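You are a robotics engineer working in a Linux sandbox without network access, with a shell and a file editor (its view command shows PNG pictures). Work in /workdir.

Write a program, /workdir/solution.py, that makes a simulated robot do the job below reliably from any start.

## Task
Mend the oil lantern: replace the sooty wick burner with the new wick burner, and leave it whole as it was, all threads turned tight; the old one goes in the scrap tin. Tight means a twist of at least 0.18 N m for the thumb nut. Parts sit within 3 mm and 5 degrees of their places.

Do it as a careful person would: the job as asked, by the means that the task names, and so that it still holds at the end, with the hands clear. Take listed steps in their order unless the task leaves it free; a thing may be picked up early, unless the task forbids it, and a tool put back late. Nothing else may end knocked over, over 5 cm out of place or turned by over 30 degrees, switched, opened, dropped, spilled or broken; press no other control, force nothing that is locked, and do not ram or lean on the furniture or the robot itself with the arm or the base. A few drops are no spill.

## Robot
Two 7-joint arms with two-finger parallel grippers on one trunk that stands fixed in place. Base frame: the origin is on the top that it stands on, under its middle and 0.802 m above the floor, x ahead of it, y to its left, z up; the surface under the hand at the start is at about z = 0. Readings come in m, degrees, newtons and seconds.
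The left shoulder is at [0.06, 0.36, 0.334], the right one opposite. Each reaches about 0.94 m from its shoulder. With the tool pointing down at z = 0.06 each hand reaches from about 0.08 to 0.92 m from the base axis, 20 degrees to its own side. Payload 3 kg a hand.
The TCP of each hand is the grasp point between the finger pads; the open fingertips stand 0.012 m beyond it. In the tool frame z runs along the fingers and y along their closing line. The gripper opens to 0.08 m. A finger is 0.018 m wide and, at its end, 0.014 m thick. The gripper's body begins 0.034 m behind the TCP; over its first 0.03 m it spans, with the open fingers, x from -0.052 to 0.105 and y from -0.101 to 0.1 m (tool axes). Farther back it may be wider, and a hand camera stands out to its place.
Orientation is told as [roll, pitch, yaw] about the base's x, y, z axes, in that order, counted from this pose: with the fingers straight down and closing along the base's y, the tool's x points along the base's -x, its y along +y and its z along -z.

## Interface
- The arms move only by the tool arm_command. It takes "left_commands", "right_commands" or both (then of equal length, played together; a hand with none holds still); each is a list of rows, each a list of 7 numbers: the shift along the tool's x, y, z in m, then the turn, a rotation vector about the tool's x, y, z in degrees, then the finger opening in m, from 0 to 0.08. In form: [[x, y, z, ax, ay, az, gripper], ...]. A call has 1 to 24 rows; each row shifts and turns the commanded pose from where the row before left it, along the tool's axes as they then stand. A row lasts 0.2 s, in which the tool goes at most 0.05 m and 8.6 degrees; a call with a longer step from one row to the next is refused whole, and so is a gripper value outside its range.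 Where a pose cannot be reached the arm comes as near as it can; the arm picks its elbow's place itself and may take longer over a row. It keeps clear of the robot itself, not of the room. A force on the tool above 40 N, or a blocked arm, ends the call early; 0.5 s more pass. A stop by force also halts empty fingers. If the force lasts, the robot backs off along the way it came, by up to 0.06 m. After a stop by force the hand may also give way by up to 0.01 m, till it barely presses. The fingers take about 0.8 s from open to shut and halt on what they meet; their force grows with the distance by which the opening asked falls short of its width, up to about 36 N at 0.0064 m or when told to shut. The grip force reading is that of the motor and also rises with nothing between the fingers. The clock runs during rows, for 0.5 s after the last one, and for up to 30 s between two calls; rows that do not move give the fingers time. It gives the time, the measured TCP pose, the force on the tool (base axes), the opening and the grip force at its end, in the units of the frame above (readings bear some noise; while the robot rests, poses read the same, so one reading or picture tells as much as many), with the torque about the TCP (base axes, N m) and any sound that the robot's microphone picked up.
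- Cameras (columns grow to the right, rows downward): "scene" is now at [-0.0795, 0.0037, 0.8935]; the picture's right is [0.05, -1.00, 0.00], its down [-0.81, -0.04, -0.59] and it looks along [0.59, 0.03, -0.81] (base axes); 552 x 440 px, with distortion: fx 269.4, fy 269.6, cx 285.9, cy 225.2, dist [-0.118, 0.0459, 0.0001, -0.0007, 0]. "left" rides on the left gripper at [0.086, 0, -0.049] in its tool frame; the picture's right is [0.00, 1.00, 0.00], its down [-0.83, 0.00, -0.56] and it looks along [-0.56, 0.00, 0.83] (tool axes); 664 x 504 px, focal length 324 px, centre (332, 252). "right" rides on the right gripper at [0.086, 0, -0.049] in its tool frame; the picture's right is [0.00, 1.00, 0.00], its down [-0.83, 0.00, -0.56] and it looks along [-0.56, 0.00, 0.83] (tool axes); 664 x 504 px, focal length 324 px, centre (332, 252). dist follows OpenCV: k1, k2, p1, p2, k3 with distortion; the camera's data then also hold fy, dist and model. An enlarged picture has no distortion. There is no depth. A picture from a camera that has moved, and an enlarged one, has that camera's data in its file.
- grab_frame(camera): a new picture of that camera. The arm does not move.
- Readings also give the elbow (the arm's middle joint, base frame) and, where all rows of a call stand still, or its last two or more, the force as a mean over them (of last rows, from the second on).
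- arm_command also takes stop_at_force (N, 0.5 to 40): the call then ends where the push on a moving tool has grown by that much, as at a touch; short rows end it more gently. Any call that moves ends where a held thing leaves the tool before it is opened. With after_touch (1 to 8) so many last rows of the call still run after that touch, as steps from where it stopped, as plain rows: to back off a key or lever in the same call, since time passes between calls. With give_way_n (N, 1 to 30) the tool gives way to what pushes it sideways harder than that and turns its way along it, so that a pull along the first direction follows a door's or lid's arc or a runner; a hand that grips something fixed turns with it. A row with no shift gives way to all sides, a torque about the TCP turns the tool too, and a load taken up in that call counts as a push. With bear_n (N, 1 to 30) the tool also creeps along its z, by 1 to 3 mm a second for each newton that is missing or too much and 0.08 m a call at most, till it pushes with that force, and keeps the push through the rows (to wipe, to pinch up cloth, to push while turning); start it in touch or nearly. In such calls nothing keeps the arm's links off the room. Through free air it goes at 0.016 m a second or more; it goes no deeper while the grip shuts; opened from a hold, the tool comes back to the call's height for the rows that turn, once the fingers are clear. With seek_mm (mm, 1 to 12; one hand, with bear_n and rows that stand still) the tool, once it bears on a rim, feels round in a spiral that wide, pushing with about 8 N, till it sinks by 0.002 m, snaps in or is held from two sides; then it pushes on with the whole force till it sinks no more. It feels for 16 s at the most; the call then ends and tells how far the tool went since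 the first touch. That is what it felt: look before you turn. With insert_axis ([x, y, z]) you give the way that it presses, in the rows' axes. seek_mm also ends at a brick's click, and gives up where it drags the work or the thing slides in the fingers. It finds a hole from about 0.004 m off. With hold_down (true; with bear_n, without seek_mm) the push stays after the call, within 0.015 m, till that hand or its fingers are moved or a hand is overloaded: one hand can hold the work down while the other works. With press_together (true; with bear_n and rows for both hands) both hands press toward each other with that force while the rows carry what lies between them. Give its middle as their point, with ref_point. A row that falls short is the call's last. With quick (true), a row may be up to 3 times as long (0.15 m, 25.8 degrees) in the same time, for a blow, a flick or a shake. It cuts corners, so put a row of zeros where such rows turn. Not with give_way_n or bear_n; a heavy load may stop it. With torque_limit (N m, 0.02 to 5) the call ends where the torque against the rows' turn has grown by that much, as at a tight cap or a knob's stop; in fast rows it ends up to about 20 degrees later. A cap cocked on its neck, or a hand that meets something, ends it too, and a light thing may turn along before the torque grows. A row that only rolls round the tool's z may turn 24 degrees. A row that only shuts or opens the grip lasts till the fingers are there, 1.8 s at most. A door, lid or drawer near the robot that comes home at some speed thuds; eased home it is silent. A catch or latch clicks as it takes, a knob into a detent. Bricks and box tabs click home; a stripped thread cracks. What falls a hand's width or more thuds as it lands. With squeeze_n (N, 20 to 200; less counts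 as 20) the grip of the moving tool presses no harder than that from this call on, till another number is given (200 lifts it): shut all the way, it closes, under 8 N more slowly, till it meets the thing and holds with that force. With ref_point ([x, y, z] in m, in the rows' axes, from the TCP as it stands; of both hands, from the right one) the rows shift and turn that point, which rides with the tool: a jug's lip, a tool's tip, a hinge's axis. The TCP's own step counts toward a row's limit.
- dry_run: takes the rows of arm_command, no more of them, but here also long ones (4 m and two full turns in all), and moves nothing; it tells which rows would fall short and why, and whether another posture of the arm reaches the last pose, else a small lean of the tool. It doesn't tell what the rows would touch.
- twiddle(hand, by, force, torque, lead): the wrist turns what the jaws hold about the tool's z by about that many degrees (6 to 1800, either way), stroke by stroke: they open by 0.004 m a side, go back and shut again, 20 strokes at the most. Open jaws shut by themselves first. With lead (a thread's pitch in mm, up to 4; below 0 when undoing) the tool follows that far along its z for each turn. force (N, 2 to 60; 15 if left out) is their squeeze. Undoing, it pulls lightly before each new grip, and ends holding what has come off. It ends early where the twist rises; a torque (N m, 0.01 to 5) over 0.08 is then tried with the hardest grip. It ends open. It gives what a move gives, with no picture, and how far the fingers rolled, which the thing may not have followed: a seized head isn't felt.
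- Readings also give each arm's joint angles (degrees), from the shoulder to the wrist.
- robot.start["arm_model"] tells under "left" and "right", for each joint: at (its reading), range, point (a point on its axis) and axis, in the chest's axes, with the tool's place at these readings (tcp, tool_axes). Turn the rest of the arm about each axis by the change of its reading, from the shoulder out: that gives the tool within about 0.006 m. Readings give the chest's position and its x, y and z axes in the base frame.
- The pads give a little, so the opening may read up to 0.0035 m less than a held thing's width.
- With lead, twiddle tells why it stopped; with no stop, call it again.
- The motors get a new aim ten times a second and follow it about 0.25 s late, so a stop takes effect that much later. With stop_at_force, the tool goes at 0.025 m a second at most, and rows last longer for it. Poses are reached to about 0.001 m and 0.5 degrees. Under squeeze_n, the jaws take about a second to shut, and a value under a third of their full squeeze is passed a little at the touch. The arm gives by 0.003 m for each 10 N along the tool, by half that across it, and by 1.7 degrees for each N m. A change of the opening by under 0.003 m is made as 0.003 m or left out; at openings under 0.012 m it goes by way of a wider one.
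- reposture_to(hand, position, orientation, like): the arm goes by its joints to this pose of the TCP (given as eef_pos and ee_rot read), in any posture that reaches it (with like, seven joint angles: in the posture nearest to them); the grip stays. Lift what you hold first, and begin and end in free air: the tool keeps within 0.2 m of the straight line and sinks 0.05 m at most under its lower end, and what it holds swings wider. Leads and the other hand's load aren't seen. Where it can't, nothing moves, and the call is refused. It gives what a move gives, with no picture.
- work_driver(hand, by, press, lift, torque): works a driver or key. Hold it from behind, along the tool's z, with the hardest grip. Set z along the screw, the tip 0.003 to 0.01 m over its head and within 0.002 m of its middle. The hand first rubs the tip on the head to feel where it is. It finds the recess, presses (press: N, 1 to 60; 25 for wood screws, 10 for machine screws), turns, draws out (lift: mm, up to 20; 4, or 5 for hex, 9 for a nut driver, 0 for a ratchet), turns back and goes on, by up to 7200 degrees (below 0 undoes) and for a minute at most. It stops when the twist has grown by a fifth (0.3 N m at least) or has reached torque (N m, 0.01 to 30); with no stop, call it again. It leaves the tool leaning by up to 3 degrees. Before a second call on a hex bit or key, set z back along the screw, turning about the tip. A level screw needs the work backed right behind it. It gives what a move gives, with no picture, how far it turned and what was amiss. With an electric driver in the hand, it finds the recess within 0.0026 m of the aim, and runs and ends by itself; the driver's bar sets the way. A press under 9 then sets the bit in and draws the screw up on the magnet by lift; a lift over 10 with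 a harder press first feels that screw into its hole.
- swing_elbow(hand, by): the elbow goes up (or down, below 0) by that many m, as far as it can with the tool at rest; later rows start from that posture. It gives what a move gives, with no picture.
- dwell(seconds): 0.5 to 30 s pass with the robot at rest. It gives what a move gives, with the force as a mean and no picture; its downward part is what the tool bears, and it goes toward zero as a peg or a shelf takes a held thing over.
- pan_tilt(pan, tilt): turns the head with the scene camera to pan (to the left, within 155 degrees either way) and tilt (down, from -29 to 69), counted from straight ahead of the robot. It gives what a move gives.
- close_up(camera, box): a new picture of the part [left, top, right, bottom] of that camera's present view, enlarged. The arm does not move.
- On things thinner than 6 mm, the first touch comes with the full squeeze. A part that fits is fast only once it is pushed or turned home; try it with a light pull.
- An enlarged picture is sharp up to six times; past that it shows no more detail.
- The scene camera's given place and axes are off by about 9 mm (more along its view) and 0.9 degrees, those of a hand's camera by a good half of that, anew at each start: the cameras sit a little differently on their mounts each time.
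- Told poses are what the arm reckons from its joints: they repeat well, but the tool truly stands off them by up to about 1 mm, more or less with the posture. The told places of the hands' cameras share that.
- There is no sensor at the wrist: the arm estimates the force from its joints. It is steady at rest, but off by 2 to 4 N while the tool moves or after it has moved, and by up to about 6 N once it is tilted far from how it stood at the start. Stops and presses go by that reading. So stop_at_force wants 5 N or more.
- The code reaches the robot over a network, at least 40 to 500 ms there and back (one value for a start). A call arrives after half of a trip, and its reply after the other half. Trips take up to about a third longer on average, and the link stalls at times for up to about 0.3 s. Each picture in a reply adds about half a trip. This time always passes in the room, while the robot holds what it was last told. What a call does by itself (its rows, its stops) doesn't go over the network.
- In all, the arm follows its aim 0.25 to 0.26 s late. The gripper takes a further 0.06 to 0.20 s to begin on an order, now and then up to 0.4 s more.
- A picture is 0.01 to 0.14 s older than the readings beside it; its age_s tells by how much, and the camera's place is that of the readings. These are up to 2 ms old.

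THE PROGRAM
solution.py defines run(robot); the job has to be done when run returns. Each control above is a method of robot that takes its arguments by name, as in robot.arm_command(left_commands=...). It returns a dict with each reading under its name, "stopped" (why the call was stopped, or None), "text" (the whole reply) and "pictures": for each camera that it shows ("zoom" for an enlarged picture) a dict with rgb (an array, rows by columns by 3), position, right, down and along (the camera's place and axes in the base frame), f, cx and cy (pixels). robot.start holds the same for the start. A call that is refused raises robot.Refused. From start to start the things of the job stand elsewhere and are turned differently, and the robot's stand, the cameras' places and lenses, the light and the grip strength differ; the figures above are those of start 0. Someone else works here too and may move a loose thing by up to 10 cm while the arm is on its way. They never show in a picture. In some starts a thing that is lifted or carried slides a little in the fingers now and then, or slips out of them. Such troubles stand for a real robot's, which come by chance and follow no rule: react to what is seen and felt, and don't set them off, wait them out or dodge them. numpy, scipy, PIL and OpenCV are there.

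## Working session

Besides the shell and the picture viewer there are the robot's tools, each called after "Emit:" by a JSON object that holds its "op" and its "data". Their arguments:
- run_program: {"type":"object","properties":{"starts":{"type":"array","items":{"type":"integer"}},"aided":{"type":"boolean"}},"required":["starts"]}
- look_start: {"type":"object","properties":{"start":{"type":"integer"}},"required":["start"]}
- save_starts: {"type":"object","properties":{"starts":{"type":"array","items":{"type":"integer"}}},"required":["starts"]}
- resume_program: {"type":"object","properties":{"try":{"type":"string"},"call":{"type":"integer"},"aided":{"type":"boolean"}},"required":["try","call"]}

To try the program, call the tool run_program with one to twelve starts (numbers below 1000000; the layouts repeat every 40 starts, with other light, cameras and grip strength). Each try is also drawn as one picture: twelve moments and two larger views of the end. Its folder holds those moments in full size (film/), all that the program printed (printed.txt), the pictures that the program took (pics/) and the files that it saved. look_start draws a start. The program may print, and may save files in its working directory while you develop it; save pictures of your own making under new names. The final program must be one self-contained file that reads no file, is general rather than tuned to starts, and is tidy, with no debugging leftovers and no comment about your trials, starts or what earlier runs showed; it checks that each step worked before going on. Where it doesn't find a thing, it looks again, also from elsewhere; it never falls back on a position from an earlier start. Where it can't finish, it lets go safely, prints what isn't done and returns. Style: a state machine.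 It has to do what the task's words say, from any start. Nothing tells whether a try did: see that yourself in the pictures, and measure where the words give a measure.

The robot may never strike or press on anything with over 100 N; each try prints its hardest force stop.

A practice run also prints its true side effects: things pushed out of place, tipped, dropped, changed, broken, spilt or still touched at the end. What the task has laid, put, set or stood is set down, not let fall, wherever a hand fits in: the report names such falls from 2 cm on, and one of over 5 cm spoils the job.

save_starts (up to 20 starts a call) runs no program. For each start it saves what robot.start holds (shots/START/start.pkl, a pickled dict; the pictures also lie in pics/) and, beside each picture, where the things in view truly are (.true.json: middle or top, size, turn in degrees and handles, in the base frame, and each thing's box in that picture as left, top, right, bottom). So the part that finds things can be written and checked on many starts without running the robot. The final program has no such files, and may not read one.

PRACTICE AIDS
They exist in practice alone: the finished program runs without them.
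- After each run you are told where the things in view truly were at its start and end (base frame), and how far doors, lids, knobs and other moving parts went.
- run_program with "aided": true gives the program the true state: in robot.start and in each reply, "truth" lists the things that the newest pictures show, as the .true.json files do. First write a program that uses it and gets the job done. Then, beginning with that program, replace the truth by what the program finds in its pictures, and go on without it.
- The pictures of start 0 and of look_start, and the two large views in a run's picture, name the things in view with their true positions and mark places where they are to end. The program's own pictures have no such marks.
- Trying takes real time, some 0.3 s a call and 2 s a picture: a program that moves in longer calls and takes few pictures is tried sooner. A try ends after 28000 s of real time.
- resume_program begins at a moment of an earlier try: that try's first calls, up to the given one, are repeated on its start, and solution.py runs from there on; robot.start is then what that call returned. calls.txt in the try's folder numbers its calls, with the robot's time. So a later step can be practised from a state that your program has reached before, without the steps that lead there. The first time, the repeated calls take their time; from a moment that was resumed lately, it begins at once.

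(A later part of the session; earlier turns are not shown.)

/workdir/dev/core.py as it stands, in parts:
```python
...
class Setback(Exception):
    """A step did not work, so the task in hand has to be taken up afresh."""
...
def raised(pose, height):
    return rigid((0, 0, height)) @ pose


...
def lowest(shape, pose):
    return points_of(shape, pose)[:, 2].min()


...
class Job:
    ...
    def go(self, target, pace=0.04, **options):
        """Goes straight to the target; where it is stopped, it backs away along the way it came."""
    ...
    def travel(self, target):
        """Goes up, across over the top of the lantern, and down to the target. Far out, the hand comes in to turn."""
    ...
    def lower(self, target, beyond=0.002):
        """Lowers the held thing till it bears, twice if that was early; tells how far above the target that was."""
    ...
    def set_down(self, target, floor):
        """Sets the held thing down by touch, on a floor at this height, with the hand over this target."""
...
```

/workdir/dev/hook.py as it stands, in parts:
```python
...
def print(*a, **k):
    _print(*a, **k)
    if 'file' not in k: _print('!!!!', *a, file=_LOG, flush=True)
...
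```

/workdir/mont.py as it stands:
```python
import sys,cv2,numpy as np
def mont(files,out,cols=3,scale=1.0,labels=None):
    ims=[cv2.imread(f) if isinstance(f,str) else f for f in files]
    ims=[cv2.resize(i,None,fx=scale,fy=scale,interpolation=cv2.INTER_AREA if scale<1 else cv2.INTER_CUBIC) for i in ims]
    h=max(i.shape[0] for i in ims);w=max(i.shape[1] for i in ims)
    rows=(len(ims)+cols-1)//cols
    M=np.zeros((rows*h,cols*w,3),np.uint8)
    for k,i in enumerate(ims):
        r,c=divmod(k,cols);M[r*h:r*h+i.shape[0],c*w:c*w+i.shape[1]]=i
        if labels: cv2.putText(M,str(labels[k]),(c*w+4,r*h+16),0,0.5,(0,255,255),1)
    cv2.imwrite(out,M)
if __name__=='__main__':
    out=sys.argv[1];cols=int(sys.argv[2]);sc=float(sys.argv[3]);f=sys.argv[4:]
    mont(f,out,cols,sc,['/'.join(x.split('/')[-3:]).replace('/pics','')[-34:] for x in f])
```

```bash
cd /workdir/dev; sed -n 1100,1570p core.py
```

```text
            if short < 0.0015:
                break
        return short

    def set_down(self, target, floor):
        """Sets the held thing down by touch, on a floor at this height, with the hand over this target."""
        thing = self.held
        gap = min(lowest(thing.kind.shape, target @ self.grasp), target[2, 3] - 0.015) - floor
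        target = raised(target, -gap)
        self.travel(raised(target, 0.045))
        self.go(raised(target, 0.014), 0.005, stop_at_force=8)
        if self.lower(target, 0.008) > 0.012:
            self.bench.blocked.append(target)
            raise Setback(f"something is in the way of the {thing.name}")
        pose = self.hand.pose @ self.grasp
        thing.pose = pose if thing.astray else stance((*pose[:2, 3], floor), yaw_of(pose))
        self.let_go()

    def open_fingers(self):
        self.hand.row_to(raised(self.hand.aim, max(self.hand.pose[2, 3] - self.hand.aim[2, 3], 0)))
        self.hand.grip(self.held.kind.gap)
        self.held = None

    def let_go(self):
        kind = self.held.kind
        self.open_fingers()
        self.go(raised(self.hand.aim, kind.height - kind.grip + 0.035), 0.01)

    def holding_at(self, pose, yaw):
        """The pose of the hand, at about this yaw, that brings the held thing to that upright pose."""
        return stance(pose[:3, 3], yaw + 90 * round(yaw_of(self.grasp) / 90)) @ inv(self.grasp)

    def hover_at_seat(self, thing, turn=0):
        """Brings the hand over a thing's seat and checks where the lantern is; gives the yaw to work at.

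        With something in it, the hand goes a little farther, so that the camera sees past that.
        """
        bench, beyond = self.bench, rigid((0.025 + 0.3 * thing.kind.height if self.held else 0, 0, 0))
        for _ in range(3):
            self.travel(stance((*bench.seat_of(thing)[:2, 3], self.travel_height()), bench.seat_yaw(thing) + turn) @ beyond)
            view = self.look()
            if self.held:
                self.see_held(view)
            if self.see_lantern(view) < 0.004:
                return bench.seat_yaw(thing) + turn
        raise Setback("the lantern does not keep still")

    def feel_in(self, target, lead_in):
        """Tries the held thing on its seat at one spot after another; tells whether it went in."""
        for peck in PECKS:
            above = raised(target, lead_in + 0.004) @ peck
            if self.hand.aim[2, 3] < above[2, 3]:
                self.go(raised(self.hand.aim, above[2, 3] - self.hand.aim[2, 3]), 0.002)
            self.go(raised(above, 0.001), 0.002, stop_at_force=8)
            short = self.lower(target)
            if short < min(0.45 * lead_in, 0.003):
                return True
            if short > lead_in + 0.003:
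                break
        return False

    def dip_in(self, target):
        """Leads the chimney into its ring edge first, so that the ring's wall centres it; tells whether it went in."""
        edge = target @ self.grasp @ rigid((0, 0.0275, 0))

        def tilted(slide, lift, tilt):
            return edge @ rigid((0, slide, lift), (-tilt, 0, 0)) @ inv(edge) @ target

        self.go(tilted(-0.004, CHIMNEY.lead_in + 0.004, 10), 0.003, stop_at_force=8)
        self.lower(tilted(-0.004, 0.005, 10))
        lift = self.hand.pose[2, 3] - tilted(-0.004, 0, 10)[2, 3] + 0.0005
        for slide, tilt in ((0.001, 10), (0.0015, 5), (0.002, 0)):
            self.go(tilted(slide, lift, tilt), 0.002, stop_at_force=12)
        return self.lower(target) < 0.003

    # ---- working a nut

    def centre_on(self, nut, turn):
        """Measures the nut on its stud and brings the open fingers round it, at this turn from the line of the posts."""
        for _ in range(3):
            view = self.look()
            self.see_lantern(view)
            pose = self.see_seated(nut, [view])
            yaws = [yaw + turn for yaw in self.bench.within_wrist(pose[:3, 3], [yaw_of(self.bench.lantern)], STROKE / 2 - 5)
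                    if abs(yaw + turn - yaw_of(self.hand.aim)) < 60]
            if not yaws:
                raise Setback("the lantern has turned farther than the wrist can follow")
            target = stance(pose[:3, 3] + (0, 0, NUT.grip), yaws[0])
            if self.hand.aim[2, 3] - target[2, 3] < 0.01:
                self.go(target, 0.005)
                return pose
            self.go(target, 0.005, stop_at_force=8)
        raise Setback(f"the fingers do not get round the {nut.name}")

    def stroke(self, nut, angle, **limit):
        """Turns the nut, lets go and turns back; tells whether the limit cut that short."""
        start = yaw_of(self.hand.aim)
        self.pinch(nut)
        self.hand.roll(angle)
        stopped = bool(limit) and self.hand.send(**limit)
        self.roll_back(start)
        return stopped

    def roll_back(self, yaw):
        self.hand.gap = NUT.gap
        self.hand.row()
        self.hand.roll(yaw - yaw_of(self.hand.aim))
        self.hand.send()

    def comes_free(self, nut, pose):
        """Lifts the nut a little. If the lantern comes along, it puts both back."""
        self.pinch(nut)
        self.see_lantern(self.look())
        self.now_holding(nut, pose)
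        start = self.hand.aim
        self.go(raised(start, 0.004), 0.001)
        view, shape = self.look(), self.bench.lantern_shape()
        view.screen(points_of(NUT.shape, view.hand @ self.grasp))
        stayed, came = (fit([view], shape, raised(self.bench.lantern, lift), TURNING, (4, 3, 2)) for lift in (0, 0.004))
        if came.quality > stayed.quality:
            self.go(start, 0.001)
            self.held, nut.fitted = None, True
            self.hand.grip(NUT.gap)
        return not nut.fitted

    def twist(self):
        """Rolls the hand on by a small step; gives the torque that the wrist then reads."""
        self.hand.roll(-STROKE / 9, 5)
        self.hand.send()
        return self.hand.reading("wrist_torque")[2]

    def turn_till_tight(self, nut, idle):
        """Makes one stroke in small steps, bearing down so that the lantern stays put.

        The nut is tight once the wrist feels the twist and the nut holds against the hand, that is,
        its knurls force the jaws apart or the lantern stirs. To drag the lantern round takes more than that twist.
        """
        before, twists, widths = yaw_of(self.bench.lantern), [], [self.pinch(nut)]
        self.hand.row_to(raised(self.hand.aim, -0.0025))
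        for step in range(9):
            twists.append(self.twist() - idle)
            widths.append(self.hand.width)
            if step % 2 or max(twists) > 0.75 * TIGHT:
                self.see_lantern(self.look())
                dragged = turn_between(yaw_of(self.bench.lantern), before)
                holds = widths[-1] - min(widths) > 0.0005 or dragged > 2.5
                if holds and max(twists) > TIGHT or dragged > 8:
                    return True
        return False

    # ---- states of the job

    def survey(self):
        bench = self.bench
        Hand(self.robot, "left").move(stance(IDLE_PLACE))
        self.travel(stance(SURVEY_PLACES[0]))
        self.mount, self.grey = np.eye(4), grey_of(self.robot.grab_frame(camera="right")["pictures"]["right"])
        self.overview = self.look_over_table()
        guesses = [stance((x, y, LEVEL), yaw) for x in (0.52, 0.62, 0.72) for y in ticks(0.2, 0.1) - 0.15 for yaw in ticks(12, 3)]
        board = locate(self.overview, BOARD, guesses, lattice(ticks(0.05, 0.01), ticks(0.05, 0.01)), TURNING, blur=5)
        bench.board = board.pose
        view = self.overview[self.visits[State.SURVEY] % len(self.overview)]
        lantern = search([view], bench.lantern_shape(), bench.all_over(), np.arange(-20, 160, 15), blur=5)
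        if board.quality < 0.1 or lantern.quality < 0.25:
            raise Setback("cannot find the lantern on the board")
        bench.lantern = lantern.pose
        return State.CALIBRATE

    def calibrate(self):
        """Finds where the camera really sits on the hand, from views of the lantern all round."""
        bench, shape, views = self.bench, self.bench.lantern_shape(), []
        for yaw, aside, height in ((-20, 0.06, 0.29), (40, -0.06, 0.29), (110, 0.06, 0.27), (190, -0.05, 0.27),
                                   (160, 0, 0.23), (85, 0, 0.23), (10, 0, 0.23)):
            self.travel(bench.leaning(np.r_[bench.lantern[:2, 3] + aside * unit(yaw + 90), height], yaw))
            views.append(self.look())
            if len(views) == 1:
                bench.lantern = search(views, shape, [bench.lantern[:3, 3]], yaw_of(bench.lantern) + ticks(10, 5)).pose
        seen = fit(views, shape, bench.lantern, TURNING, (30, 30, 20, 15, 10, 6, 4, 3, 2, 2), (0.01,) * 3 + (1,) * 3)
        if seen.quality < 0.7:
            raise Setback("the views of the lantern do not agree")
        bench.lantern, self.mount = seen.pose, inv(views[0].told) @ views[0].camera
        self.first_yaw = yaw_of(seen.pose)
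        self.overview += views
        return State.TAKE_STOCK

    def take_stock(self):
        """Finds the tin, the new burner and the bare parts of the board, and allots the parking spots."""
        bench, views = self.bench, self.overview
        for view in views:
            view.camera = view.told @ self.mount
        bench.board = fit(views[:len(SURVEY_PLACES)], BOARD, bench.board, TURNING, (12, 8, 4, 2)).pose
        cells = carry(bench.board, lattice(*(ticks(half - 0.015, 0.005) for half in BOARD_HALF)))
        bare = np.zeros(len(cells), bool)
        for view in views:
            pixels = view.pixels(cells)
            bare |= view.shows(pixels) & (sample(view.cue("grey"), pixels[:, None])[:, 0] > 0.7)
            for part in bench.lantern_shape():
                view.screen(carry(bench.lantern, part.points))
        tin = search(views, TIN, bench.all_over(), np.arange(0, 180, 15), blur=5)
        if tin.quality < 0.3:
            raise Setback("cannot find the scrap tin")
        new = search(views, NEW_BURNER.shape, bench.all_over())
        bench.tin, bench.new.pose, bench.new.astray = tin.pose, new.pose, new.quality < NEW_BURNER.sure
        if not bench.new.astray:
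            bare |= norm(cells - new.pose[:3, 3], axis=1) < NEW_BURNER.radius + 0.006
        bench.clutter = cells[~bare, :2]
        for thing in (bench.chimney, bench.hood, *bench.nuts):
            thing.spot = bench.free_spot(thing)
        return State.NEXT_TASK

    def next_task(self):
        if not self.tasks:
            return State.FIND_LANTERN if self.lantern_lost else State.INSPECT
        thing, goal = self.tasks[0]
        if not self.held and self.hand.gap != thing.kind.gap:
            self.hand.grip(thing.kind.gap)
        self.rise(0.01)
        self.unwind()
        if self.lantern_lost:
            return State.FIND_LANTERN
        if self.held:
            return State.STAND_UP if thing.astray and goal is not State.SCRAP else goal
        if thing.astray:
            return State.HUNT
        if not thing.fitted:
            return State.PICK_UP
        if thing.kind is NUT:
            return State.SCREW_DOWN if goal is State.FIT else State.UNSCREW
        return self.task_done() if goal is State.FIT and not thing.fell else State.TAKE_OFF

    def unscrew(self):
        """Runs a nut up its stud, and some strokes on to be sure. One that is at the top already is only lifted."""
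        nut, goal = self.tasks[0]
        self.hover_at_seat(nut, -STROKE / 2)
        spare = None
        for _ in range(24):
            pose = self.centre_on(nut, -STROKE / 2)
            at_top = nut.rise > THREAD_LENGTH - 0.0007
            spare = 4 * (not at_top) if spare is None else spare - at_top
            if spare <= 0 and self.comes_free(nut, pose):
                self.go(raised(self.hand.aim, 0.01), 0.002, stop_at_force=12)
                self.rise(0.01)
                return goal
            for _ in range(2):
                self.stroke(nut, STROKE)
        raise Setback(f"the {nut.name} does not come loose")

    def take_off(self):
        thing, goal = self.tasks[0]
        yaw = self.hover_at_seat(thing)
        seat = self.bench.seat_of(thing)
        self.take(thing, seat, stance(seat[:3, 3] + (0, 0, thing.kind.grip), yaw))
        return goal

    def pick_up(self):
        bench, (thing, goal) = self.bench, self.tasks[0]
        self.see_standing(thing, self.look_at(thing.pose[:3, 3], bench.pick_yaw(thing)))
        if not bench.stands_free(thing):
            return State.RETRIEVE
        yaw = bench.pick_yaw(thing)
        self.travel(stance(thing.pose[:3, 3] + (0, 0, thing.kind.height + 0.035), yaw))
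        if self.see_standing(thing, self.look()) > 0.008:
            raise Setback(f"the {thing.name} has been moved")
        self.take(thing, thing.pose, stance(thing.pose[:3, 3] + (0, 0, thing.kind.grip), yaw))
        return goal

    def park(self):
        thing = self.held
        thing.spot = self.bench.free_spot(thing)
        self.set_down(self.holding_at(rigid(thing.spot), self.bench.best_yaw(thing.spot, thing)), LEVEL)
        self.see_standing(thing, self.look())
        return self.task_done()

    def scrap(self):
        bench, old = self.bench, self.held
        places = bench.tin[:3, 3] + lattice(ticks(0.1, 0.1), ticks(0.1, 0.1))
        views = [self.look_at(bench.tin[:3, 3], bench.bearing(bench.tin[:3, 3]))]
        if self.visits[State.SCRAP] > 1:
            views, places = views + self.look_over_table(), bench.all_over()
        seen = search(views, TIN, places, np.arange(0, 180, 15), blur=5)
        if seen.quality < 0.3:
            raise Setback("cannot find the scrap tin")
        bench.tin = seen.pose
        yaw = bench.best_yaw(bench.tin[:3, 3], old, [yaw_of(bench.tin) + 90])
        self.set_down(bench.leaning(bench.tin[:3, 3], yaw), LEVEL + TIN_FLOOR)
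        if old.astray:
            return State.HUNT
        self.see_standing(old, self.look())
        return self.task_done() if bench.is_in_tin(old) else State.HUNT

    def fit(self):
        thing, bench = self.held, self.bench
        is_nut, lead_in = thing.kind is NUT, thing.kind.lead_in
        thing.rise = THREAD_LENGTH * is_nut
        yaw = self.hover_at_seat(thing, STROKE / 2 * is_nut)
        target = self.holding_at(bench.seat_of(thing), yaw)
        self.go(raised(target, self.hand.aim[2, 3] - target[2, 3]))
        self.go(raised(target, lead_in + 0.012), 0.005, stop_at_force=8)
        if not (self.dip_in(target) if thing is bench.chimney else self.feel_in(target, lead_in)):
            thing.astray = self.visits[State.FIT] % 2 == 0  # every other time, it is taken afresh
            raise Setback(f"the {thing.name} does not go into its place")
        thing.fitted = True
        if is_nut:
            axis = (self.hand.aim @ self.grasp)[:3, 3]
            for _ in range(12):
                self.hand.row_to(rigid(axis, (0, 0, -STROKE / 12)) @ rigid(-axis) @ self.hand.aim)
            self.hand.send()
            self.open_fingers()
            self.roll_back(yaw)
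            return State.SCREW_DOWN
        self.let_go()
        if thing is not bench.chimney:  # the glass does not show against the base; the hood's seating proves it
            self.see_seated(thing, [self.look()])
        return self.task_done()

    def screw_down(self):
        nut = self.tasks[0].thing
        if norm(self.hand.aim[:3, 3] - self.bench.seat_of(nut)[:3, 3]) > 0.025:
            self.hover_at_seat(nut, STROKE / 2)
        rises, stiff = [], False
        while len(rises) < 5 or rises[-5] - rises[-1] > 0.0008:
            self.centre_on(nut, STROKE / 2)
            rises.append(nut.rise)
            if stiff or nut.rise < 0.0013:
                return State.TIGHTEN
            stiff = any(self.stroke(nut, -STROKE, torque_limit=0.35) and nut.rise < 0.002 for _ in range(2))
        if nut.rise < 0.002:
            return State.TIGHTEN
        print(f"The {nut.name} does not run down its thread, so it is started again.")
        return State.UNSCREW

    def tighten(self):
        nut, start = self.tasks[0].thing, yaw_of(self.hand.aim)
        idle = np.mean([self.twist() for _ in range(9)])
        self.roll_back(start)
        for _ in range(12):
            tight = self.turn_till_tight(nut, idle)
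            self.hand.grip(NUT.gap)
            self.roll_back(start)
            if tight:
                self.see_seated(nut, [self.look()])
                if nut.rise < 0.002:
                    self.rise(0.01)
                    nut.rise = 0.0
                    return self.task_done()
            self.centre_on(nut, STROKE / 2)
        raise Setback(f"the {nut.name} does not tighten")

    def inspect(self):
        bench = self.bench
        views = self.look_around(bench.lantern[:3, 3])
        self.see_lantern(views[1])
        for thing in (bench.hood, *bench.nuts):
            self.tasks.append(Task(thing, State.FIT))
            if abs(self.see_seated(thing, views) - bench.lantern @ thing.seat)[:3, 3].max() > 0.003:
                raise Setback(f"the {thing.name} does not sit in its place")
            self.tasks.pop()
        if abs(turn_between(self.first_yaw, yaw_of(bench.lantern))) > 15:
            return State.TURN_BACK
        print("The lantern is mended.")
        return State.WITHDRAW

    def withdraw(self):
        """Sets down what the hand still holds, and takes the hand out of the way."""
        self.unwind()
        if self.held:
            spot = self.bench.free_spot(self.held)
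            self.set_down(stance(spot, self.bench.best_yaw(spot, self.held)), LEVEL)
        if self.hand.gap == 0:
            self.hand.grip(min(self.hand.width + 0.012, FULLY_OPEN))
        self.travel(stance(SURVEY_PLACES[0]))
        return State.DONE

    # ---- states for putting things right

    def find_lantern(self):
        """Seeks the lantern all over the board. Unless the nuts show otherwise, it has turned by the lesser way."""
        bench, shape = self.bench, self.bench.lantern_shape()
        rough = search(self.look_over_table(), shape, bench.all_over(), yaw_of(bench.lantern) + ticks(90, 15), blur=5).pose
        views = self.look_around(rough[:3, 3])
        same, opposite = (fit(views, shape, rough @ stance((0, 0, 0), turn), TURNING) for turn in (0, 180))
        seen = opposite if opposite.quality > same.quality + 0.04 else same
        if seen.quality < 0.3:
            raise Setback("cannot find the lantern")
        bench.lantern, self.lantern_lost = seen.pose, False
        return State.NEXT_TASK

    def hunt(self):
        """Looks for a stray thing around its last place, then all over the table, and sees how it lies."""
        bench, (thing, goal), kind = self.bench, self.tasks[0], self.tasks[0].thing.kind
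        thing.astray, place, turn = True, np.r_[thing.pose[:2, 3], LEVEL], -15 * (self.visits[State.HUNT] % 3)
        self.unwind()
        views = self.look_around(place, turn)
        seen = self.see_fallen(thing, views, place + lattice((-0.05, 0.05), (-0.05, 0.05)), range(0, 181, 30))
        if seen.quality < kind.plain:
            lead = self.see_fallen(thing, views + self.look_over_table(), bench.all_over(0.1) - (0, 0, LEVEL / 2), (0, 90))
            middle = points_of(kind.shape, lead.pose).mean(0)
            place = np.r_[middle[:2], LEVEL]
            there = self.see_fallen(thing, self.look_around(place, turn), [place, place - (0, 0, LEVEL)], range(0, 181, 30))
            seen = max(seen, there, key=lambda sighting: sighting.quality)
            if there.quality < kind.plain:
                self.doubtful = [*self.doubtful[-3:], middle]
            if seen.quality < max(0.7 * kind.plain, kind.sure):
                raise Setback(f"cannot find the {thing.name}")
        thing.pose = seen.pose
        if bench.is_seated(thing):
            thing.fitted, thing.astray = True, False
            thing.rise = max(thing.pose[2, 3] - (bench.lantern @ thing.seat)[2, 3], 0) * (thing.kind is NUT)
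            return State.NEXT_TASK
        if goal is State.SCRAP and bench.is_in_tin(thing):
            return State.RETRIEVE if thing.fell and bench.way_to_take(thing) is not None else self.task_done()
        if not bench.stands_free(thing):
            return State.RETRIEVE
        thing.pose, thing.astray = stance((*thing.pose[:2, 3], LEVEL), yaw_of(thing.pose)), False
        return self.task_done() if goal is State.PARK else State.PICK_UP

    def retrieve(self):
        thing, chimney = self.tasks[0].thing, self.bench.chimney
        thing.astray = True
        target = self.bench.way_to_take(thing)
        if target is None:
            if thing is not chimney and not chimney.fitted and norm((chimney.pose - thing.pose)[:2, 3]) < 0.12:
                self.tasks.insert(0, Task(chimney, State.PARK))
                raise Setback(f"the chimney stands too near the {thing.name}")
            return State.SHOVE
        self.travel(raised(target @ rigid((0, 0, 0.05)), 0.03))
        self.go(target @ rigid((0, 0, 0.05)), 0.005, stop_at_force=8)
        self.take(thing, thing.pose, target)
        return State.NEXT_TASK

    def shove(self):
        bench, thing = self.bench, self.tasks[0].thing
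        upturned = thing is bench.hood and tilt_of(thing.pose) > 130
        start, end = upturned and bench.way_to_tip(thing) or bench.way_to_shove(thing)
        self.hand.grip(0.0)
        self.travel(raised(start, 0.06))
        self.go(start, 0.005, stop_at_force=8)
        if self.hand.move(end, 0.004, stop_at_force=10):
            bench.blocked.append(end)
        thing.pose, self.lantern_lost = end @ inv(start) @ thing.pose, True
        self.go(start, 0.01)
        self.rise()
        return State.NEXT_TASK

    def stand_up(self):
        self.set_down(self.bench.way_to_stand(self.held, self.grasp), LEVEL)
        return State.HUNT

    def turn_back(self):
        """Turns the whole lantern back by its knob, after the work on the nuts has dragged it round."""
        bench, turn = self.bench, turn_between(yaw_of(self.bench.lantern), self.first_yaw)
        knob = stance(bench.seat_of(bench.hood)[:3, 3] + (0, 0, HOOD.grip), bench.seat_yaw(bench.nuts[0]))
        self.hand.grip(HOOD.gap)
        self.travel(raised(knob, 0.04))
        self.go(knob, 0.005, stop_at_force=8)
        self.pinch(bench.hood)
        self.hand.roll(np.clip(turn, -40, 40), 2)
        self.hand.send()
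        self.hand.grip(HOOD.gap)
        return State.FIND_LANTERN

    def give_up(self):
        for thing, goal in self.tasks:
            print(f"Not done: {goal.name.lower()} the {thing.name}.")
        if not self.tasks:
            print("Not done: the lantern did not pass the last look.")
        return State.WITHDRAW


def run(robot):
    Job(robot).run()
```

```bash
cd /workdir; ls; ls -d runs/* 2>/dev/null | tail -20; cat dev/lg.sh; cat dev/ov.py | head -40
```

```text
__pycache__
cues.py
dev
e1.py
e2.py
e3.py
lib0.py
mont.py
pics
runs
shots
solution.py
start0
summ.py
sv.py
v
runs/046_start71
runs/046_start72
runs/046_start73
runs/046_start74
runs/046_start75
runs/046_start76
runs/046_start77
runs/046_start78
runs/046_start79
runs/046_start80
runs/046_start81
runs/046_start82
runs/047_start60
runs/047_start63
runs/047_start65
runs/047_start67
runs/047_start70
runs/047_start73
runs/047_start76
runs/047_start78
#!/bin/bash
# lg.sh run 'state regex' nlines [occurrence] [truth filter]
f=$(ls -d /workdir/runs/$1*|head -1)/log.txt
n=$(grep -nE "$2" $f | sed -n "${4:-1}p" | cut -d: -f1)
sed -n "$((n-${6:-0})),$((n+$3))p" $f | python3 -c "
import sys,re
keep='${5:-}'.split(',')
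for l in sys.stdin:
    l=l.rstrip()
    m=re.match(r'(#\d+ T) (.*)',l)
    if m and keep!=['']: l=m[1]+' '+' '.join(x for x in re.findall(r'\w+\(.*?\)',m[2]) if x.split('(')[0] in keep)
    l=re.sub(r'the force on the tool changed.*','force',l).replace('stopped in ','').replace(' p0.0 r0.0','').replace(' p-0.0 r0.0','').replace(' p0.0 r-0.0','').replace(' p-0.0 r-0.0','')
    print(re.sub(r'(?<=[\[ ]) +','',l)[:190])
"
# overlay recorded fits: python3 ov.py run cols scale rec[,rec..]   (rec or rec:viewindex, or pN for a bare picture)
import sys,json,glob,pickle,cv2,numpy as np
from core import *
sys.path.insert(0,'/workdir')
from mont import mont
np.set_printoptions(precision=4,suppress=True,linewidth=200)
LENS0=np.array([[0,0.8271,0.562,-0.086],[1,0,0,0],[0,0.562,-0.8271,0.049],[0,0,0,1]])
def rundir(r): return sorted(glob.glob(f'/workdir/runs/{r}*'))[0]
def picture(run,n):
    ns=[int(l.split()[0]) for l in open(run+'/calls.txt') if 'grab_frame' in l or 'close_up' in l]
    F=[x for x in sorted(glob.glob(f'{run}/pics/*.png'),key=lambda x:int(x.split('/')[-1].split('_')[0])) if not x.split('/')[-1].startswith('000')]
    assert len(ns)==len(F),(len(ns),len(F))
    f=F[ns.index(n)]
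    p=json.load(open(f[:-3]+'json'));p['rgb']=cv2.imread(f)[:,:,::-1];return p
def mkview(run,d):
    v=View(picture(run,d['n']),d['hand'] if 'hand' in d else d['told']@inv(LENS0),inv(d['told'])@d['camera'],d['grey']);v.screens=[Hull(c) for c in d['screens']];return v
def recs(run): return pickle.load(open(run+'/recs.pkl','rb'))
def draw(v,shape,pose,scale=2,label=''):
    im=cv2.resize((np.clip(v.rgb*185,0,255)).astype(np.uint8)[:,:,::-1],None,fx=scale,fy=scale,interpolation=cv2.INTER_CUBIC)
    for cue,X,N in v.outline(shape,pose):
        f=v.pixels(carry(pose,X));o,s=v.edges(cue,f,N,2)
        for p,oo,ss in zip(f,o,s):
            cv2.circle(im,tuple(np.round(((p+.5)*scale-.5)*8).astype(int)),12,(0,0,255) if not ss else (255,0,255) if abs(oo)>1.2 else (255,255,0),-1,cv2.LINE_AA,3)
    cv2.putText(im,label,(8,36),0,1.1,(0,255,255),2)
    return im
if __name__=='__main__':
    ims=[]
    for spec in sys.argv[3:]:
        r,items=spec.split('/');run=rundir(r);R=recs(run)
        for it in items.split(','):
            if it[0]=='p':
                im=cv2.resize(picture(run,int(it[1:]))['rgb'][:,:,::-1].copy(),None,fx=2,fy=2);cv2.putText(im,f'{r} {it}',(8,36),0,1.1,(0,255,255),2);ims.append(im);continue
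            i,k=(it.split(':')+['0'])[:2];rec=R[int(i)];d=rec['views'][int(k)]
            ims.append(draw(mkview(run,d),[Part(*p) for p in rec['shape']],rec['pose'],label=f"{r} [{i}] {rec['who']} #{d['n']} q{rec['q']:.2f}"))
    mont(ims,'/workdir/v/m1.png',int(sys.argv[1]),float(sys.argv[2]))
```

```bash
cd /workdir/dev; ls ../runs/047_start70/film ../runs/047_start70; cat inj2.py; grep -n "!!!!\|^==" ../runs/047_start70/log.txt | sed -n 1,200p | cut -c1-110 | awk 'NR>14' | head -40; grep -n " T " ../runs/047_start70/log.txt | tail -3 | cut -c1-300
```

```text
../runs/047_start70:
calls.txt
film
film.png
log.txt
pics
printed.txt
recs.pkl
snaps.pkl
solution.py

../runs/047_start70/film:
00_0s.png
01_46s.png
02_80s.png
03_121s.png
04_174s.png
05_217s.png
06_305s.png
07_383s.png
08_536s.png
09_743s.png
10_828s.png
11_924s.png

# ======== test drops over the lantern ========
_PLAN = None
def _plan(s):
    rng = np.random.default_rng(int(abs(s.robot.start['right_eef_pos'][0]) * 1e4) + _SEED)
    return {int(10 - k): rng.uniform(0.1, 1) for k in rng.choice(_TASKS, _COUNT, replace=False)}
_go = Job.go
def _go2(s, target, pace=0.04, **o):
    global _PLAN
    if _PLAN is None: _PLAN = _plan(s); _log('plan', _PLAN)
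    way = (target - s.hand.aim)[:3, 3]
    if s.held and abs(way[2]) > 0.021 and norm(way[:2]) < 0.01 and len(s.tasks) in _PLAN and norm((target - s.bench.lantern)[:2, 3]) < 0.07:
        share = _PLAN.pop(len(s.tasks))
        c = coordinates(s.hand.aim); c += share * (coordinates(target) - c)
        _go(s, stance(c[:3], *c[3:]), pace)
        if s.held:
            s.hand.grip(min(s.held.kind.gap + 0.01, 0.08)); s.hand.move(raised(s.hand.aim, max(0.03, s.travel_height() - s.hand.aim[2, 3]))); s.hand.grip(0.0)
            _log('TESTDROP', s.held.name, share)
            s.held.pose = stance(c[:3], *c[3:]) @ s.grasp
            s.check_grip()
    return _go(s, target, pace, **o)
Job.go = _go2
_SEED, _COUNT, _TASKS = 5, 3, [3, 4, 5, 6]
337:== PARK hood t=463 call 239
343:!!!! PARK: something is in the way of the hood
344:== NEXT_TASK hood t=475 call 244
346:== PARK hood t=480 call 245
353:!!!! PARK: something is in the way of the hood
354:== NEXT_TASK hood t=496 call 251
356:== PARK hood t=501 call 252
363:!!!! PARK: something is in the way of the hood
364:== NEXT_TASK hood t=517 call 258
366:== PARK hood t=522 call 259
373:!!!! PARK: something is in the way of the hood
374:== NEXT_TASK hood t=539 call 265
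376:== PARK hood t=544 call 266
383:!!!! PARK: something is in the way of the hood
384:== NEXT_TASK hood t=562 call 272
386:== PARK hood t=567 call 273
393:!!!! PARK: something is in the way of the hood
394:== NEXT_TASK hood t=583 call 279
396:== PARK hood t=588 call 280
402:!!!! PARK: something is in the way of the hood
403:== NEXT_TASK hood t=602 call 285
405:== PARK hood t=607 call 286
411:!!!! PARK: something is in the way of the hood
412:== NEXT_TASK hood t=619 call 291
414:== PARK hood t=624 call 292
420:!!!! PARK: something is in the way of the hood
421:== NEXT_TASK hood t=637 call 297
423:== PARK hood t=642 call 298
429:!!!! PARK: the hand was stopped on its way
430:== NEXT_TASK hood t=658 call 303
432:== PARK hood t=662 call 304
439:!!!! PARK: something is in the way of the hood
440:== NEXT_TASK hood t=681 call 310
442:== PARK hood t=686 call 311
449:!!!! PARK: the hand was stopped on its way
450:== NEXT_TASK hood t=705 call 317
452:== PARK hood t=710 call 318
458:!!!! PARK: something is in the way of the hood
459:== NEXT_TASK hood t=723 call 323
461:== PARK hood t=728 call 324
303:#216 T L(698,-97,10 y54) new(713,-379,10 y47) ch(698,-96,50 y54) hd(698,-96,152 y54) n(764,-280,10 y-116) n(729,-55,165 y63) old(698,-96,50 y54) tin(654,221,10 y90)
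315:#225 T L(698,-97,10 y54) new(713,-379,10 y47) ch(698,-96,50 y54) hd(698,-96,152 y54) n(764,-280,10 y-116) n(635,-391,10 y50) old(698,-96,50 y54)
322:#229 T L(698,-97,10 y54) new(713,-379,10 y47) ch(698,-96,50 y54) hd(698,-96,152 y54) n(764,-280,10 y-116) n(635,-391,10 y50) old(698,-96,50 y54) tin(654,221,10 y90)
```

View /workdir/runs/047_start70/film.png

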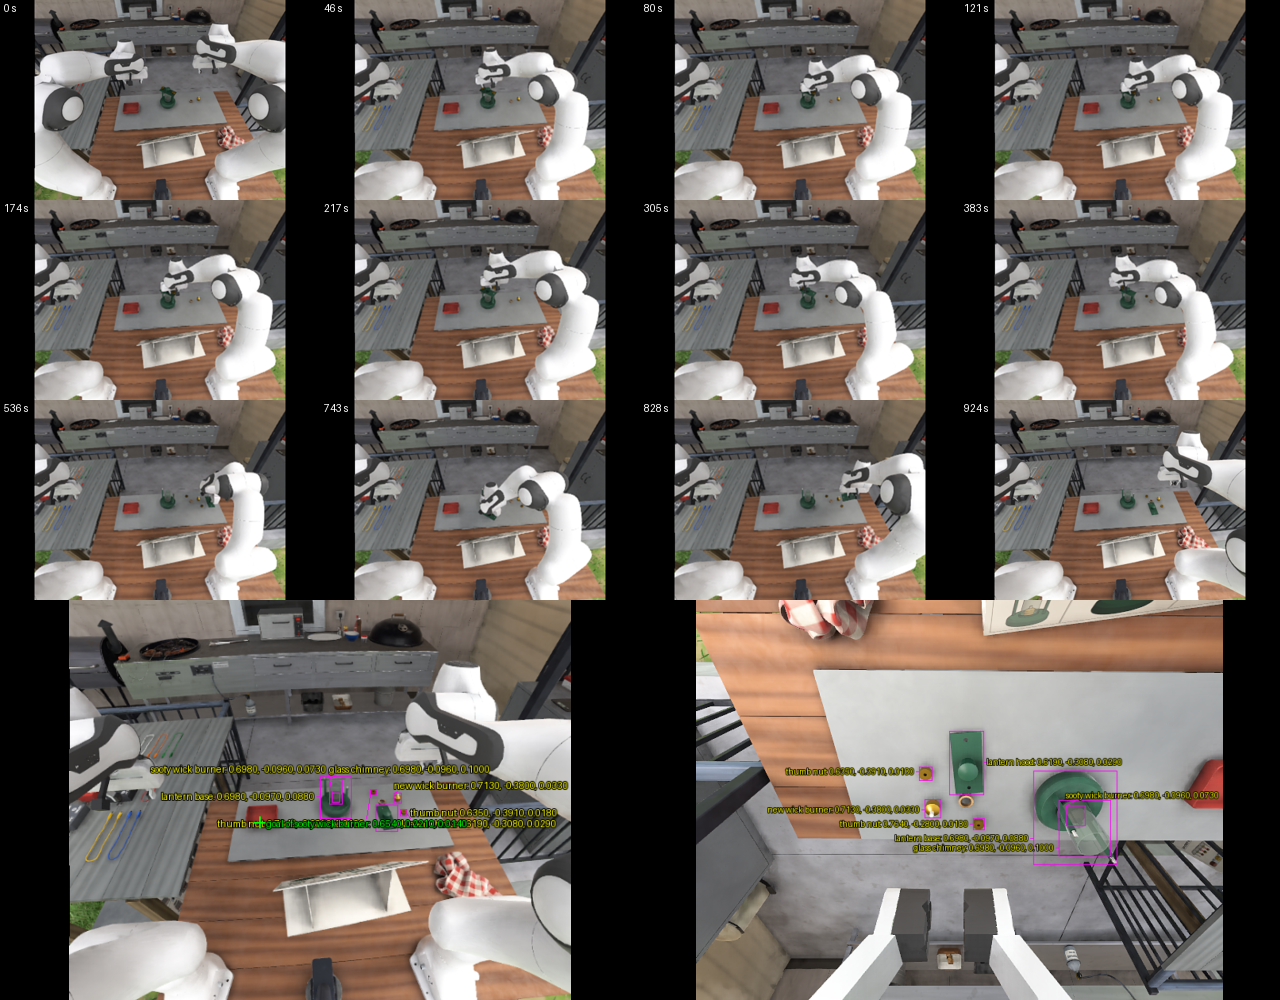

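```bash
cd /workdir/dev; cat res.py; cat hook.py; cat > /workdir/solution.py <<'E'
def run(robot):
    r=robot.grab_frame(camera="right")
    print(r['right_eef_pos'],r['right_width'],[t for t in r.get('truth',[]) if 'hood' in str(t)])
E
```

```text
# res.py run call [extra.py]: build a solution.py that goes on from the snapshot at that call
import sys,glob,pickle,base64,py_compile
run=sorted(glob.glob(f'/workdir/runs/{sys.argv[1]}*'))[0]
d=pickle.load(open(run+'/snaps.pkl','rb'))[int(sys.argv[2])]
t=open('/workdir/dev/core.py').read()+open('/workdir/dev/hook.py').read()
t+=f"\nimport base64\n_RESUME=_pk.loads(base64.b64decode({base64.b64encode(pickle.dumps(d))!r}))\n"
if len(sys.argv)>3: t+=open(sys.argv[3]).read()
open('/workdir/solution.py','w').write(t);py_compile.compile('/workdir/solution.py',doraise=True);print('built',d['state'])


# ======== dev hooks ========
import pickle as _pk, time as _tm, traceback as _tb
np.set_printoptions(precision=4, suppress=True, linewidth=220)
_LOG = open('log.txt', 'w')
_S = dict(n=0, truth=None, recs=[], t=0.0)
def _log(*a): print(*a, file=_LOG, flush=True)
_print = print
def print(*a, **k):
    _print(*a, **k)
    if 'file' not in k: _print('!!!!', *a, file=_LOG, flush=True)
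def _fmt(p): return f"({p[0,3]*1000:.1f},{p[1,3]*1000:.1f},{p[2,3]*1000:.1f}) y{angles(p)[0]:.1f} p{angles(p)[1]:.1f} r{angles(p)[2]:.1f}"
_SH = {'lantern base': 'L', 'new wick burner': 'new', 'glass chimney': 'ch', 'lantern hood': 'hd', 'thumb nut': 'n', 'sooty wick burner': 'old', 'scrap tin': 'tin'}
class _Proxy:
    def __init__(s, r): s._r = r; s.start = r.start; s.Refused = r.Refused; s.last = {}
    def __getattr__(s, name):
        f = getattr(s._r, name)
        def call(**k):
            rep = f(**k); _S['n'] += 1
            if name in ('grab_frame', 'close_up'):
                for p in rep['pictures'].values(): p['n'] = _S['n']
                if 'truth' in rep:
                    _log(f"#{_S['n']} T", ' '.join(f"{_SH[t['name']]}({t['centre'][0]*1000:.0f},{t['centre'][1]*1000:.0f},{t['foot_top_z'][0]*1000:.0f} y{t['yaw']:.0f}{' t%d' % t['tilt'] if t['tilt'] else ''})" for t in rep['truth'] if t['name'] in _SH and 'centre' in t))
                else: _log(f"#{_S['n']} pic")
            else:
                _S['t'] = rep['time_s']
                if name != 'arm_command': _log(f"#{_S['n']} {name} {k} J{rep['right_joint angles']} {rep['right_eef_pos']} {rep['right_ee_rot']} {rep['stopped']}")
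            return rep
        return call
_vi = View.__init__
def _view_init(s, picture, hand, mount, grey):
    _vi(s, picture, hand, mount, grey); s.n = picture.get('n', 0); s.grey = grey; s.off = np.array(picture['position']) - s.told[:3, 3]
View.__init__ = _view_init
_send = Hand.send
def _send2(s, **o):
    aim = s.aim.copy(); n = len(s.rows); r = _send(s, **o); rep = s.reply
    extra = ' | '.join(l for l in rep['text'].split('\n') if not l.startswith(('chest', 'head', 'left', 'right', 'time', 'stops so far')))
    _log(f"#{_S['n']} {rep['time_s']:.0f}s {s.side[0]} {n}r {_fmt(aim)} e{np.round((s.pose-aim)[:3,3]*1000,1)} {np.round(angles(s.pose)-angles(aim),1)} F{s.reading('ft_force')} Tz{s.reading('wrist_torque')[2]} w{s.reading('width')*1000:.1f}/{s.gap*1000:.0f} J{','.join('%.0f' % j for j in s.reading('joint angles'))} {' '.join(f'{k[:4]}{v}' for k, v in o.items())} {extra.replace('(right hand)', '')[:110]}")
    return r
Hand.send = _send2
_depth = [0]
def _wrapfit(f, name):
    def g(views, shape, *a, **k):
        _depth[0] += 1; t0 = _tm.process_time()
        try: r = f(views, shape, *a, **k)
        finally: _depth[0] -= 1
        if not _depth[0]:
            who = _tb.extract_stack()[-2].name; extra = f' tilt{tilt_of(r.pose):.0f} head{heading_of(r.pose[:3,2]):.0f} mid{np.round(points_of(shape, r.pose).mean(0)*1000)}' if who == 'see_fallen' else ''
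            _log(f"    [{len(_S['recs'])}] {who}.{name} {[v.n for v in views]} {_fmt(r.pose)} q{r.quality:.2f} {_tm.process_time()-t0:.1f}s{extra}")
            _S['recs'].append(dict(who=who, name=name, views=[dict(n=v.n, camera=v.camera, told=v.told, hand=v.hand, off=v.off, grey=v.grey, screens=[h.corners for h in v.screens]) for v in views], shape=[tuple(p) for p in shape], args=a, kw={x: y for x, y in k.items() if x != 'credible'}, pose=r.pose, q=r.quality))
        return r
    return g
fit = _wrapfit(fit, 'fit'); locate = _wrapfit(locate, 'locate'); search = _wrapfit(search, 'search')
_RESUME = None; _SNAPS = {}
def _snap(s, name):
    import copy
    pick = lambda o: {k: v for k, v in vars(o).items() if isinstance(v, (np.ndarray, float, int)) or k in ('offsets', 'doubtful')}
    th = s.bench.things
    _SNAPS[_S['n']] = copy.deepcopy(dict(state=name, job=pick(s), bench=pick(s.bench), things=[{k: v for k, v in vars(t).items() if k != 'kind'} for t in th],
        tasks=[(th.index(t), g.name) for t, g in s.tasks], held=th.index(s.held) if s.held else None, aim=s.hand.aim, gap=s.hand.gap))
def _restore(s):
    global _RESUME
    d, _RESUME = _RESUME, None
    th = s.bench.things
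    vars(s).update(d['job']); vars(s.bench).update(d['bench'])
    for t, v in zip(th, d['things']): vars(t).update(v)
    s.tasks = [Task(th[i], State[g]) for i, g in d['tasks']]
    s.held = None if d['held'] is None else th[d['held']]
    s.hand.aim, s.hand.gap = d['aim'], d['gap']
    return _first(s, State[d['state'].upper()])
def _first(s, state): return state
def _wrapstate(name):
    f = getattr(Job, name)
    def g(s):
        _log(f"== {name.upper()} {s.tasks[0].thing.name if s.tasks else ''} t={_S['t']:.0f} call {_S['n']}")
        if name == 'survey' and _RESUME: return _restore(s)
        _snap(s, name)
        r = f(s)
        if name == 'calibrate': _log('mount', _fmt(s.mount))
        if name == 'take_stock': _log('spots', [t.spot for t in s.bench.things], 'clutter', len(s.bench.clutter))
        return r
    setattr(Job, name, g)
for _st in State:
    if _st is not State.DONE: _wrapstate(_st.name.lower())
_sh = Job.see_held
def _sh2(s, *a, **k):
    r = _sh(s, *a, **k); _log('      grasp', _fmt(s.grasp)); return r
Job.see_held = _sh2
def run(robot):
    try: Job(_Proxy(robot)).run()
    except Exception:
        _log(_tb.format_exc()); raise
    finally: _pk.dump(_S['recs'], open('recs.pkl', 'wb')); _pk.dump(_SNAPS, open('snaps.pkl', 'wb'))
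```

Emit:
{"op": "resume_program", "data": {"try": "047_start70", "call": 239, "aided": true}}

```text
start 70: the program crashed; ended at 463 s after 1 calls; force stops 0; side effects: lantern hood is still touched; picture: runs/048_start70/film.png
truly, at the start (base frame, m): lantern base middle [0.7, -0.098, 0.088], turned 54.0 degrees; new wick burner middle [0.713, -0.38, 0.033], turned 47.0 degrees; glass chimney middle [0.7, -0.098, 0.1], turned 54.0 degrees; lantern hood middle [0.7, -0.098, 0.17], turned 54.0 degrees; thumb nut middle [0.669, -0.139, 0.163], turned 54.0 degrees; thumb nut middle [0.73, -0.056, 0.163], turned 54.0 degrees; sooty wick burner middle [0.7, -0.098, 0.073], turned 54.0 degrees; scrap tin top [0.654, 0.221, 0.014], turned 90.0 degrees; scrap tin middle [0.654, 0.221, 0.025], turned 90.0 degrees; grey work board middle [0.639, -0.109, 0.01], turned 90.0 degrees
truly, at the end (base frame, m): lantern base middle [0.698, -0.097, 0.088], turned 54.0 degrees; new wick burner middle [0.713, -0.379, 0.033], turned 47.0 degrees; glass chimney middle [0.698, -0.096, 0.1], turned 54.0 degrees; lantern hood middle [0.593, -0.26, 0.197], turned 101.0 degrees; thumb nut middle [0.635, -0.391, 0.018], turned 50.0 degrees; sooty wick burner middle [0.698, -0.096, 0.073], turned 54.0 degrees; scrap tin top [0.654, 0.221, 0.014], turned 90.0 degrees; grey work board middle [0.638, -0.109, 0.01], turned 90.0 degrees; lantern leaflet middle [0.286, -0.091, 0.133], turned 97.0 degrees; tea towel middle [0.302, -0.529, 0.023], its own corners [[0.409, -0.539, 0.003], [0.346, -0.436, 0.004], [0.346, -0.5, 0.061], [0.174, -0.684, 0.008]], 23% lying open
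Traceback (most recent call last):
  File "solution.py", line 3, in run
    print(r['right_eef_pos'],r['right_width'],[t for t in r.get('truth',[]) if 'hood' in str(t)])
          ~^^^^^^^^^^^^^^^^^
KeyError: 'right_eef_pos'
```

```bash
ls /workdir/runs/048_start70/pics
```

```text
280_right.json
280_right.png
```

```bash
cd /workdir; python3 -c "
import cv2,glob
f=sorted(glob.glob('runs/048_start70/pics/*right.png'))[-1]
cv2.imwrite('v/m1.png',cv2.imread(f))"
```

```text
(no output)
```

View /workdir/v/m1.png

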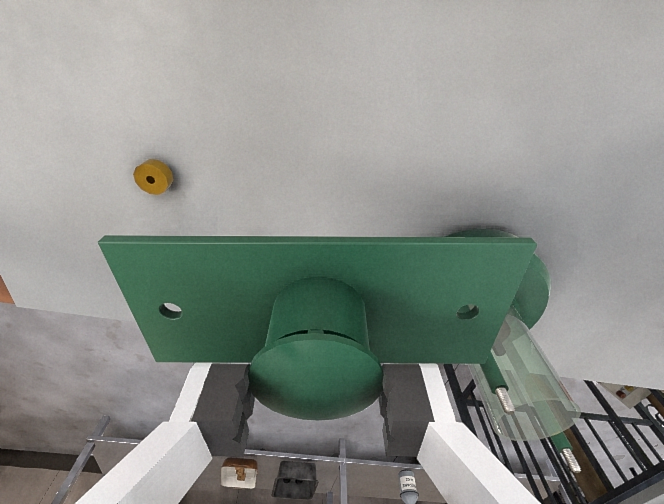

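```bash
cd /workdir/dev; python3 - <<'E'
s=open('core.py').read()
old=s[s.index('    def set_down(self'):s.index('        pose = self.hand.pose @ self.grasp\n        thing.pose = pose if thing.astray')]
new='''    def set_down(self, target, floor):
        """Sets the held thing down by touch, on a floor at this height, with the hand over this target.

        If it touches early at one place after another, nothing is in its way: it has slid down in the fingers.
        """
        thing, leeway = self.held, 0.012 * min(1 + len(self.bench.blocked), 5)
        gap = min(lowest(thing.kind.shape, target @ self.grasp), target[2, 3] - 0.015) - floor
        target = raised(target, -gap)
        self.travel(raised(target, leeway + 0.035))
        self.go(raised(target, leeway + 0.01), 0.005, stop_at_force=8)
        if self.lower(target, 0.008) > leeway:
            self.bench.blocked.append(target)
            raise Setback(f"the {thing.name} touches down too early")
'''
s=s.replace(old,new);open('core.py','w').write(s)
E
grep -n "TESTDROP\|!!!!" ../runs/047_start73/log.txt | head -20; ./lg.sh 047_start73 'TESTDROP glass|TESTDROP chim' 14 1 ch,L 8
```

```text
382:TESTDROP sooty burner 0.12624859712198835
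383:!!!! TAKE_OFF: the sooty burner slipped out of the fingers
443:TESTDROP new burner 0.7490189686962426
444:!!!! FIT: the new burner slipped out of the fingers
509:TESTDROP chimney 0.6717779215793769
510:!!!! FIT: the chimney slipped out of the fingers
606:!!!! SHOVE: there is no room to get at the chimney
635:!!!! HUNT: cannot find the chimney
649:!!!! SHOVE: there is no room to get at the chimney
663:!!!! SHOVE: there is no room to get at the chimney
692:!!!! HUNT: cannot find the chimney
723:!!!! SHOVE: there is no room to get at the chimney
737:!!!! SHOVE: there is no room to get at the chimney
766:!!!! HUNT: cannot find the chimney
782:!!!! SHOVE: there is no room to get at the chimney
796:!!!! SHOVE: there is no room to get at the chimney
825:!!!! HUNT: cannot find the chimney
839:!!!! SHOVE: there is no room to get at the chimney
853:!!!! SHOVE: there is no room to get at the chimney
882:!!!! HUNT: cannot find the chimney
 [107] see_held.locate [351] (585.0,-3.0,190.5) y84.2 p1.2 r0.3 q0.59 0.2s
 grasp (0.4,-0.0,-91.3) y0.0
 [108] see_lantern.fit [351] (579.2,-57.9,10.0) y119.1 q0.91 0.1s
#352 714s r 7r (579.2,-58.3,282.3) y84.1 e[0.5 0.1 -0.4] [0.1 -0. 0.2] F[0.1 1. -1.6] Tz0.04 w55.1/0 J17,12,14,111,-3,58,-52
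#353 718s r 21r (579.2,-58.3,201.7) y84.1 e[-0. 0.1 0.3] [0.1 -0. 0.2] F[-0.2 0.4 0.5] Tz-0.11 w55.1/0 J18,18,13,115,-5,48,-50
#354 720s r 2r (579.2,-58.3,201.8) y84.2 p0.0 r0.1 e[-0. 0.1 0.2] [0. -0. 0.1] F[-0.2 0.5 1.5] Tz-0.11 w79.9/80 J18,18,13,115,-5,48,-50
#355 722s r 7r (579.2,-58.3,282.3) y84.2 p0.0 r0.1 e[-0.3 0.3 0.2] [0. -0. 0.1] F[-1.6 1. -0.6] Tz-0.08 w79.9/80 J17,12,14,111,-3,58,-52
#356 726s r 2r (579.0,-58.1,282.4) y84.2 p0.0 r0.2 e[-0. 0. -0.4] [0. -0. 0.] F[-1.6 1.1 -0.6] Tz-0.09 w0.0/0 J17,12,14,111,-3,58,-52
TESTDROP chimney 0.6717779215793769
!!!! FIT: the chimney slipped out of the fingers
== NEXT_TASK chimney t=726 call 356
#357 727s r 2r (579.0,-58.1,282.0) y84.2 p0.0 r0.2 e[-0.1 0.1 0.5] [0. 0. 0.] F[-0.4 0.9 0.5] Tz-0.03 w79.9/80 J17,12,14,111,-3,58,-52
== HUNT chimney t=727 call 357
#358 733s r 23r (544.1,-8.7,203.0) y-54.8 e[0.6 0.1 0.4] [-0.3 -0.1 -0.1] F[0.8 -1.2 0. ] Tz0.1 w79.9/80 J34,17,2,115,-1,47,92
#359 T L(579,-58,10 y119) ch(781,-28,-2 y112 t90)
#360 737s r 19r (544.5,-107.0,203.0) y55.2 e[0.4 0. -0.1] [0.1 -0.2 -0.2] F[0.9 2.5 0.4] Tz0.07 w79.9/80 J17,10,11,127,-3,43,-26
#361 T L(579,-58,10 y119) ch(781,-28,-2 y112 t90)
#362 742s r 19r (636.7,-73.0,203.0) y165.2 e[0.3 0.1 -0. ] [-0.1 0. 0.1] F[0.4 1.1 1.6] Tz-0.01 w79.9/80 J8,26,21,104,-12,52,-131
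#363 T L(579,-58,10 y119) ch(781,-28,-2 y112 t90)
 [109] see_fallen.fit [359, 361, 363] (580.9,-58.5,50.9) y119.1 q0.05 0.1s tilt0 head0 mid[581. -59. 101.]
 [110] see_fallen.locate [359, 361, 363] (640.4,-76.2,231.4) y-62.7 p-3.1 r121.4 q0.09 26.2s tilt121 head-151 mid[603. -97. 205.]
#364 772s r 16r (553.4,-111.5,311.5) y82.6 e[-0.4 -0.1 0.1] [0. 0. -0.] F[1.6 -0.5 1.8] Tz-0.14 w79.9/80 J12,2,15,119,-1,59,-55
#365 776s r 16r (470.0,-150.0,420.0) y0.0 e[-0.2 -0.1 -0.4] [-0.1 -0.1 -0. ] F[1.2 1.6 -0.3] Tz-0.11 w79.9/80 J7,-19,18,125,6,73,22
```

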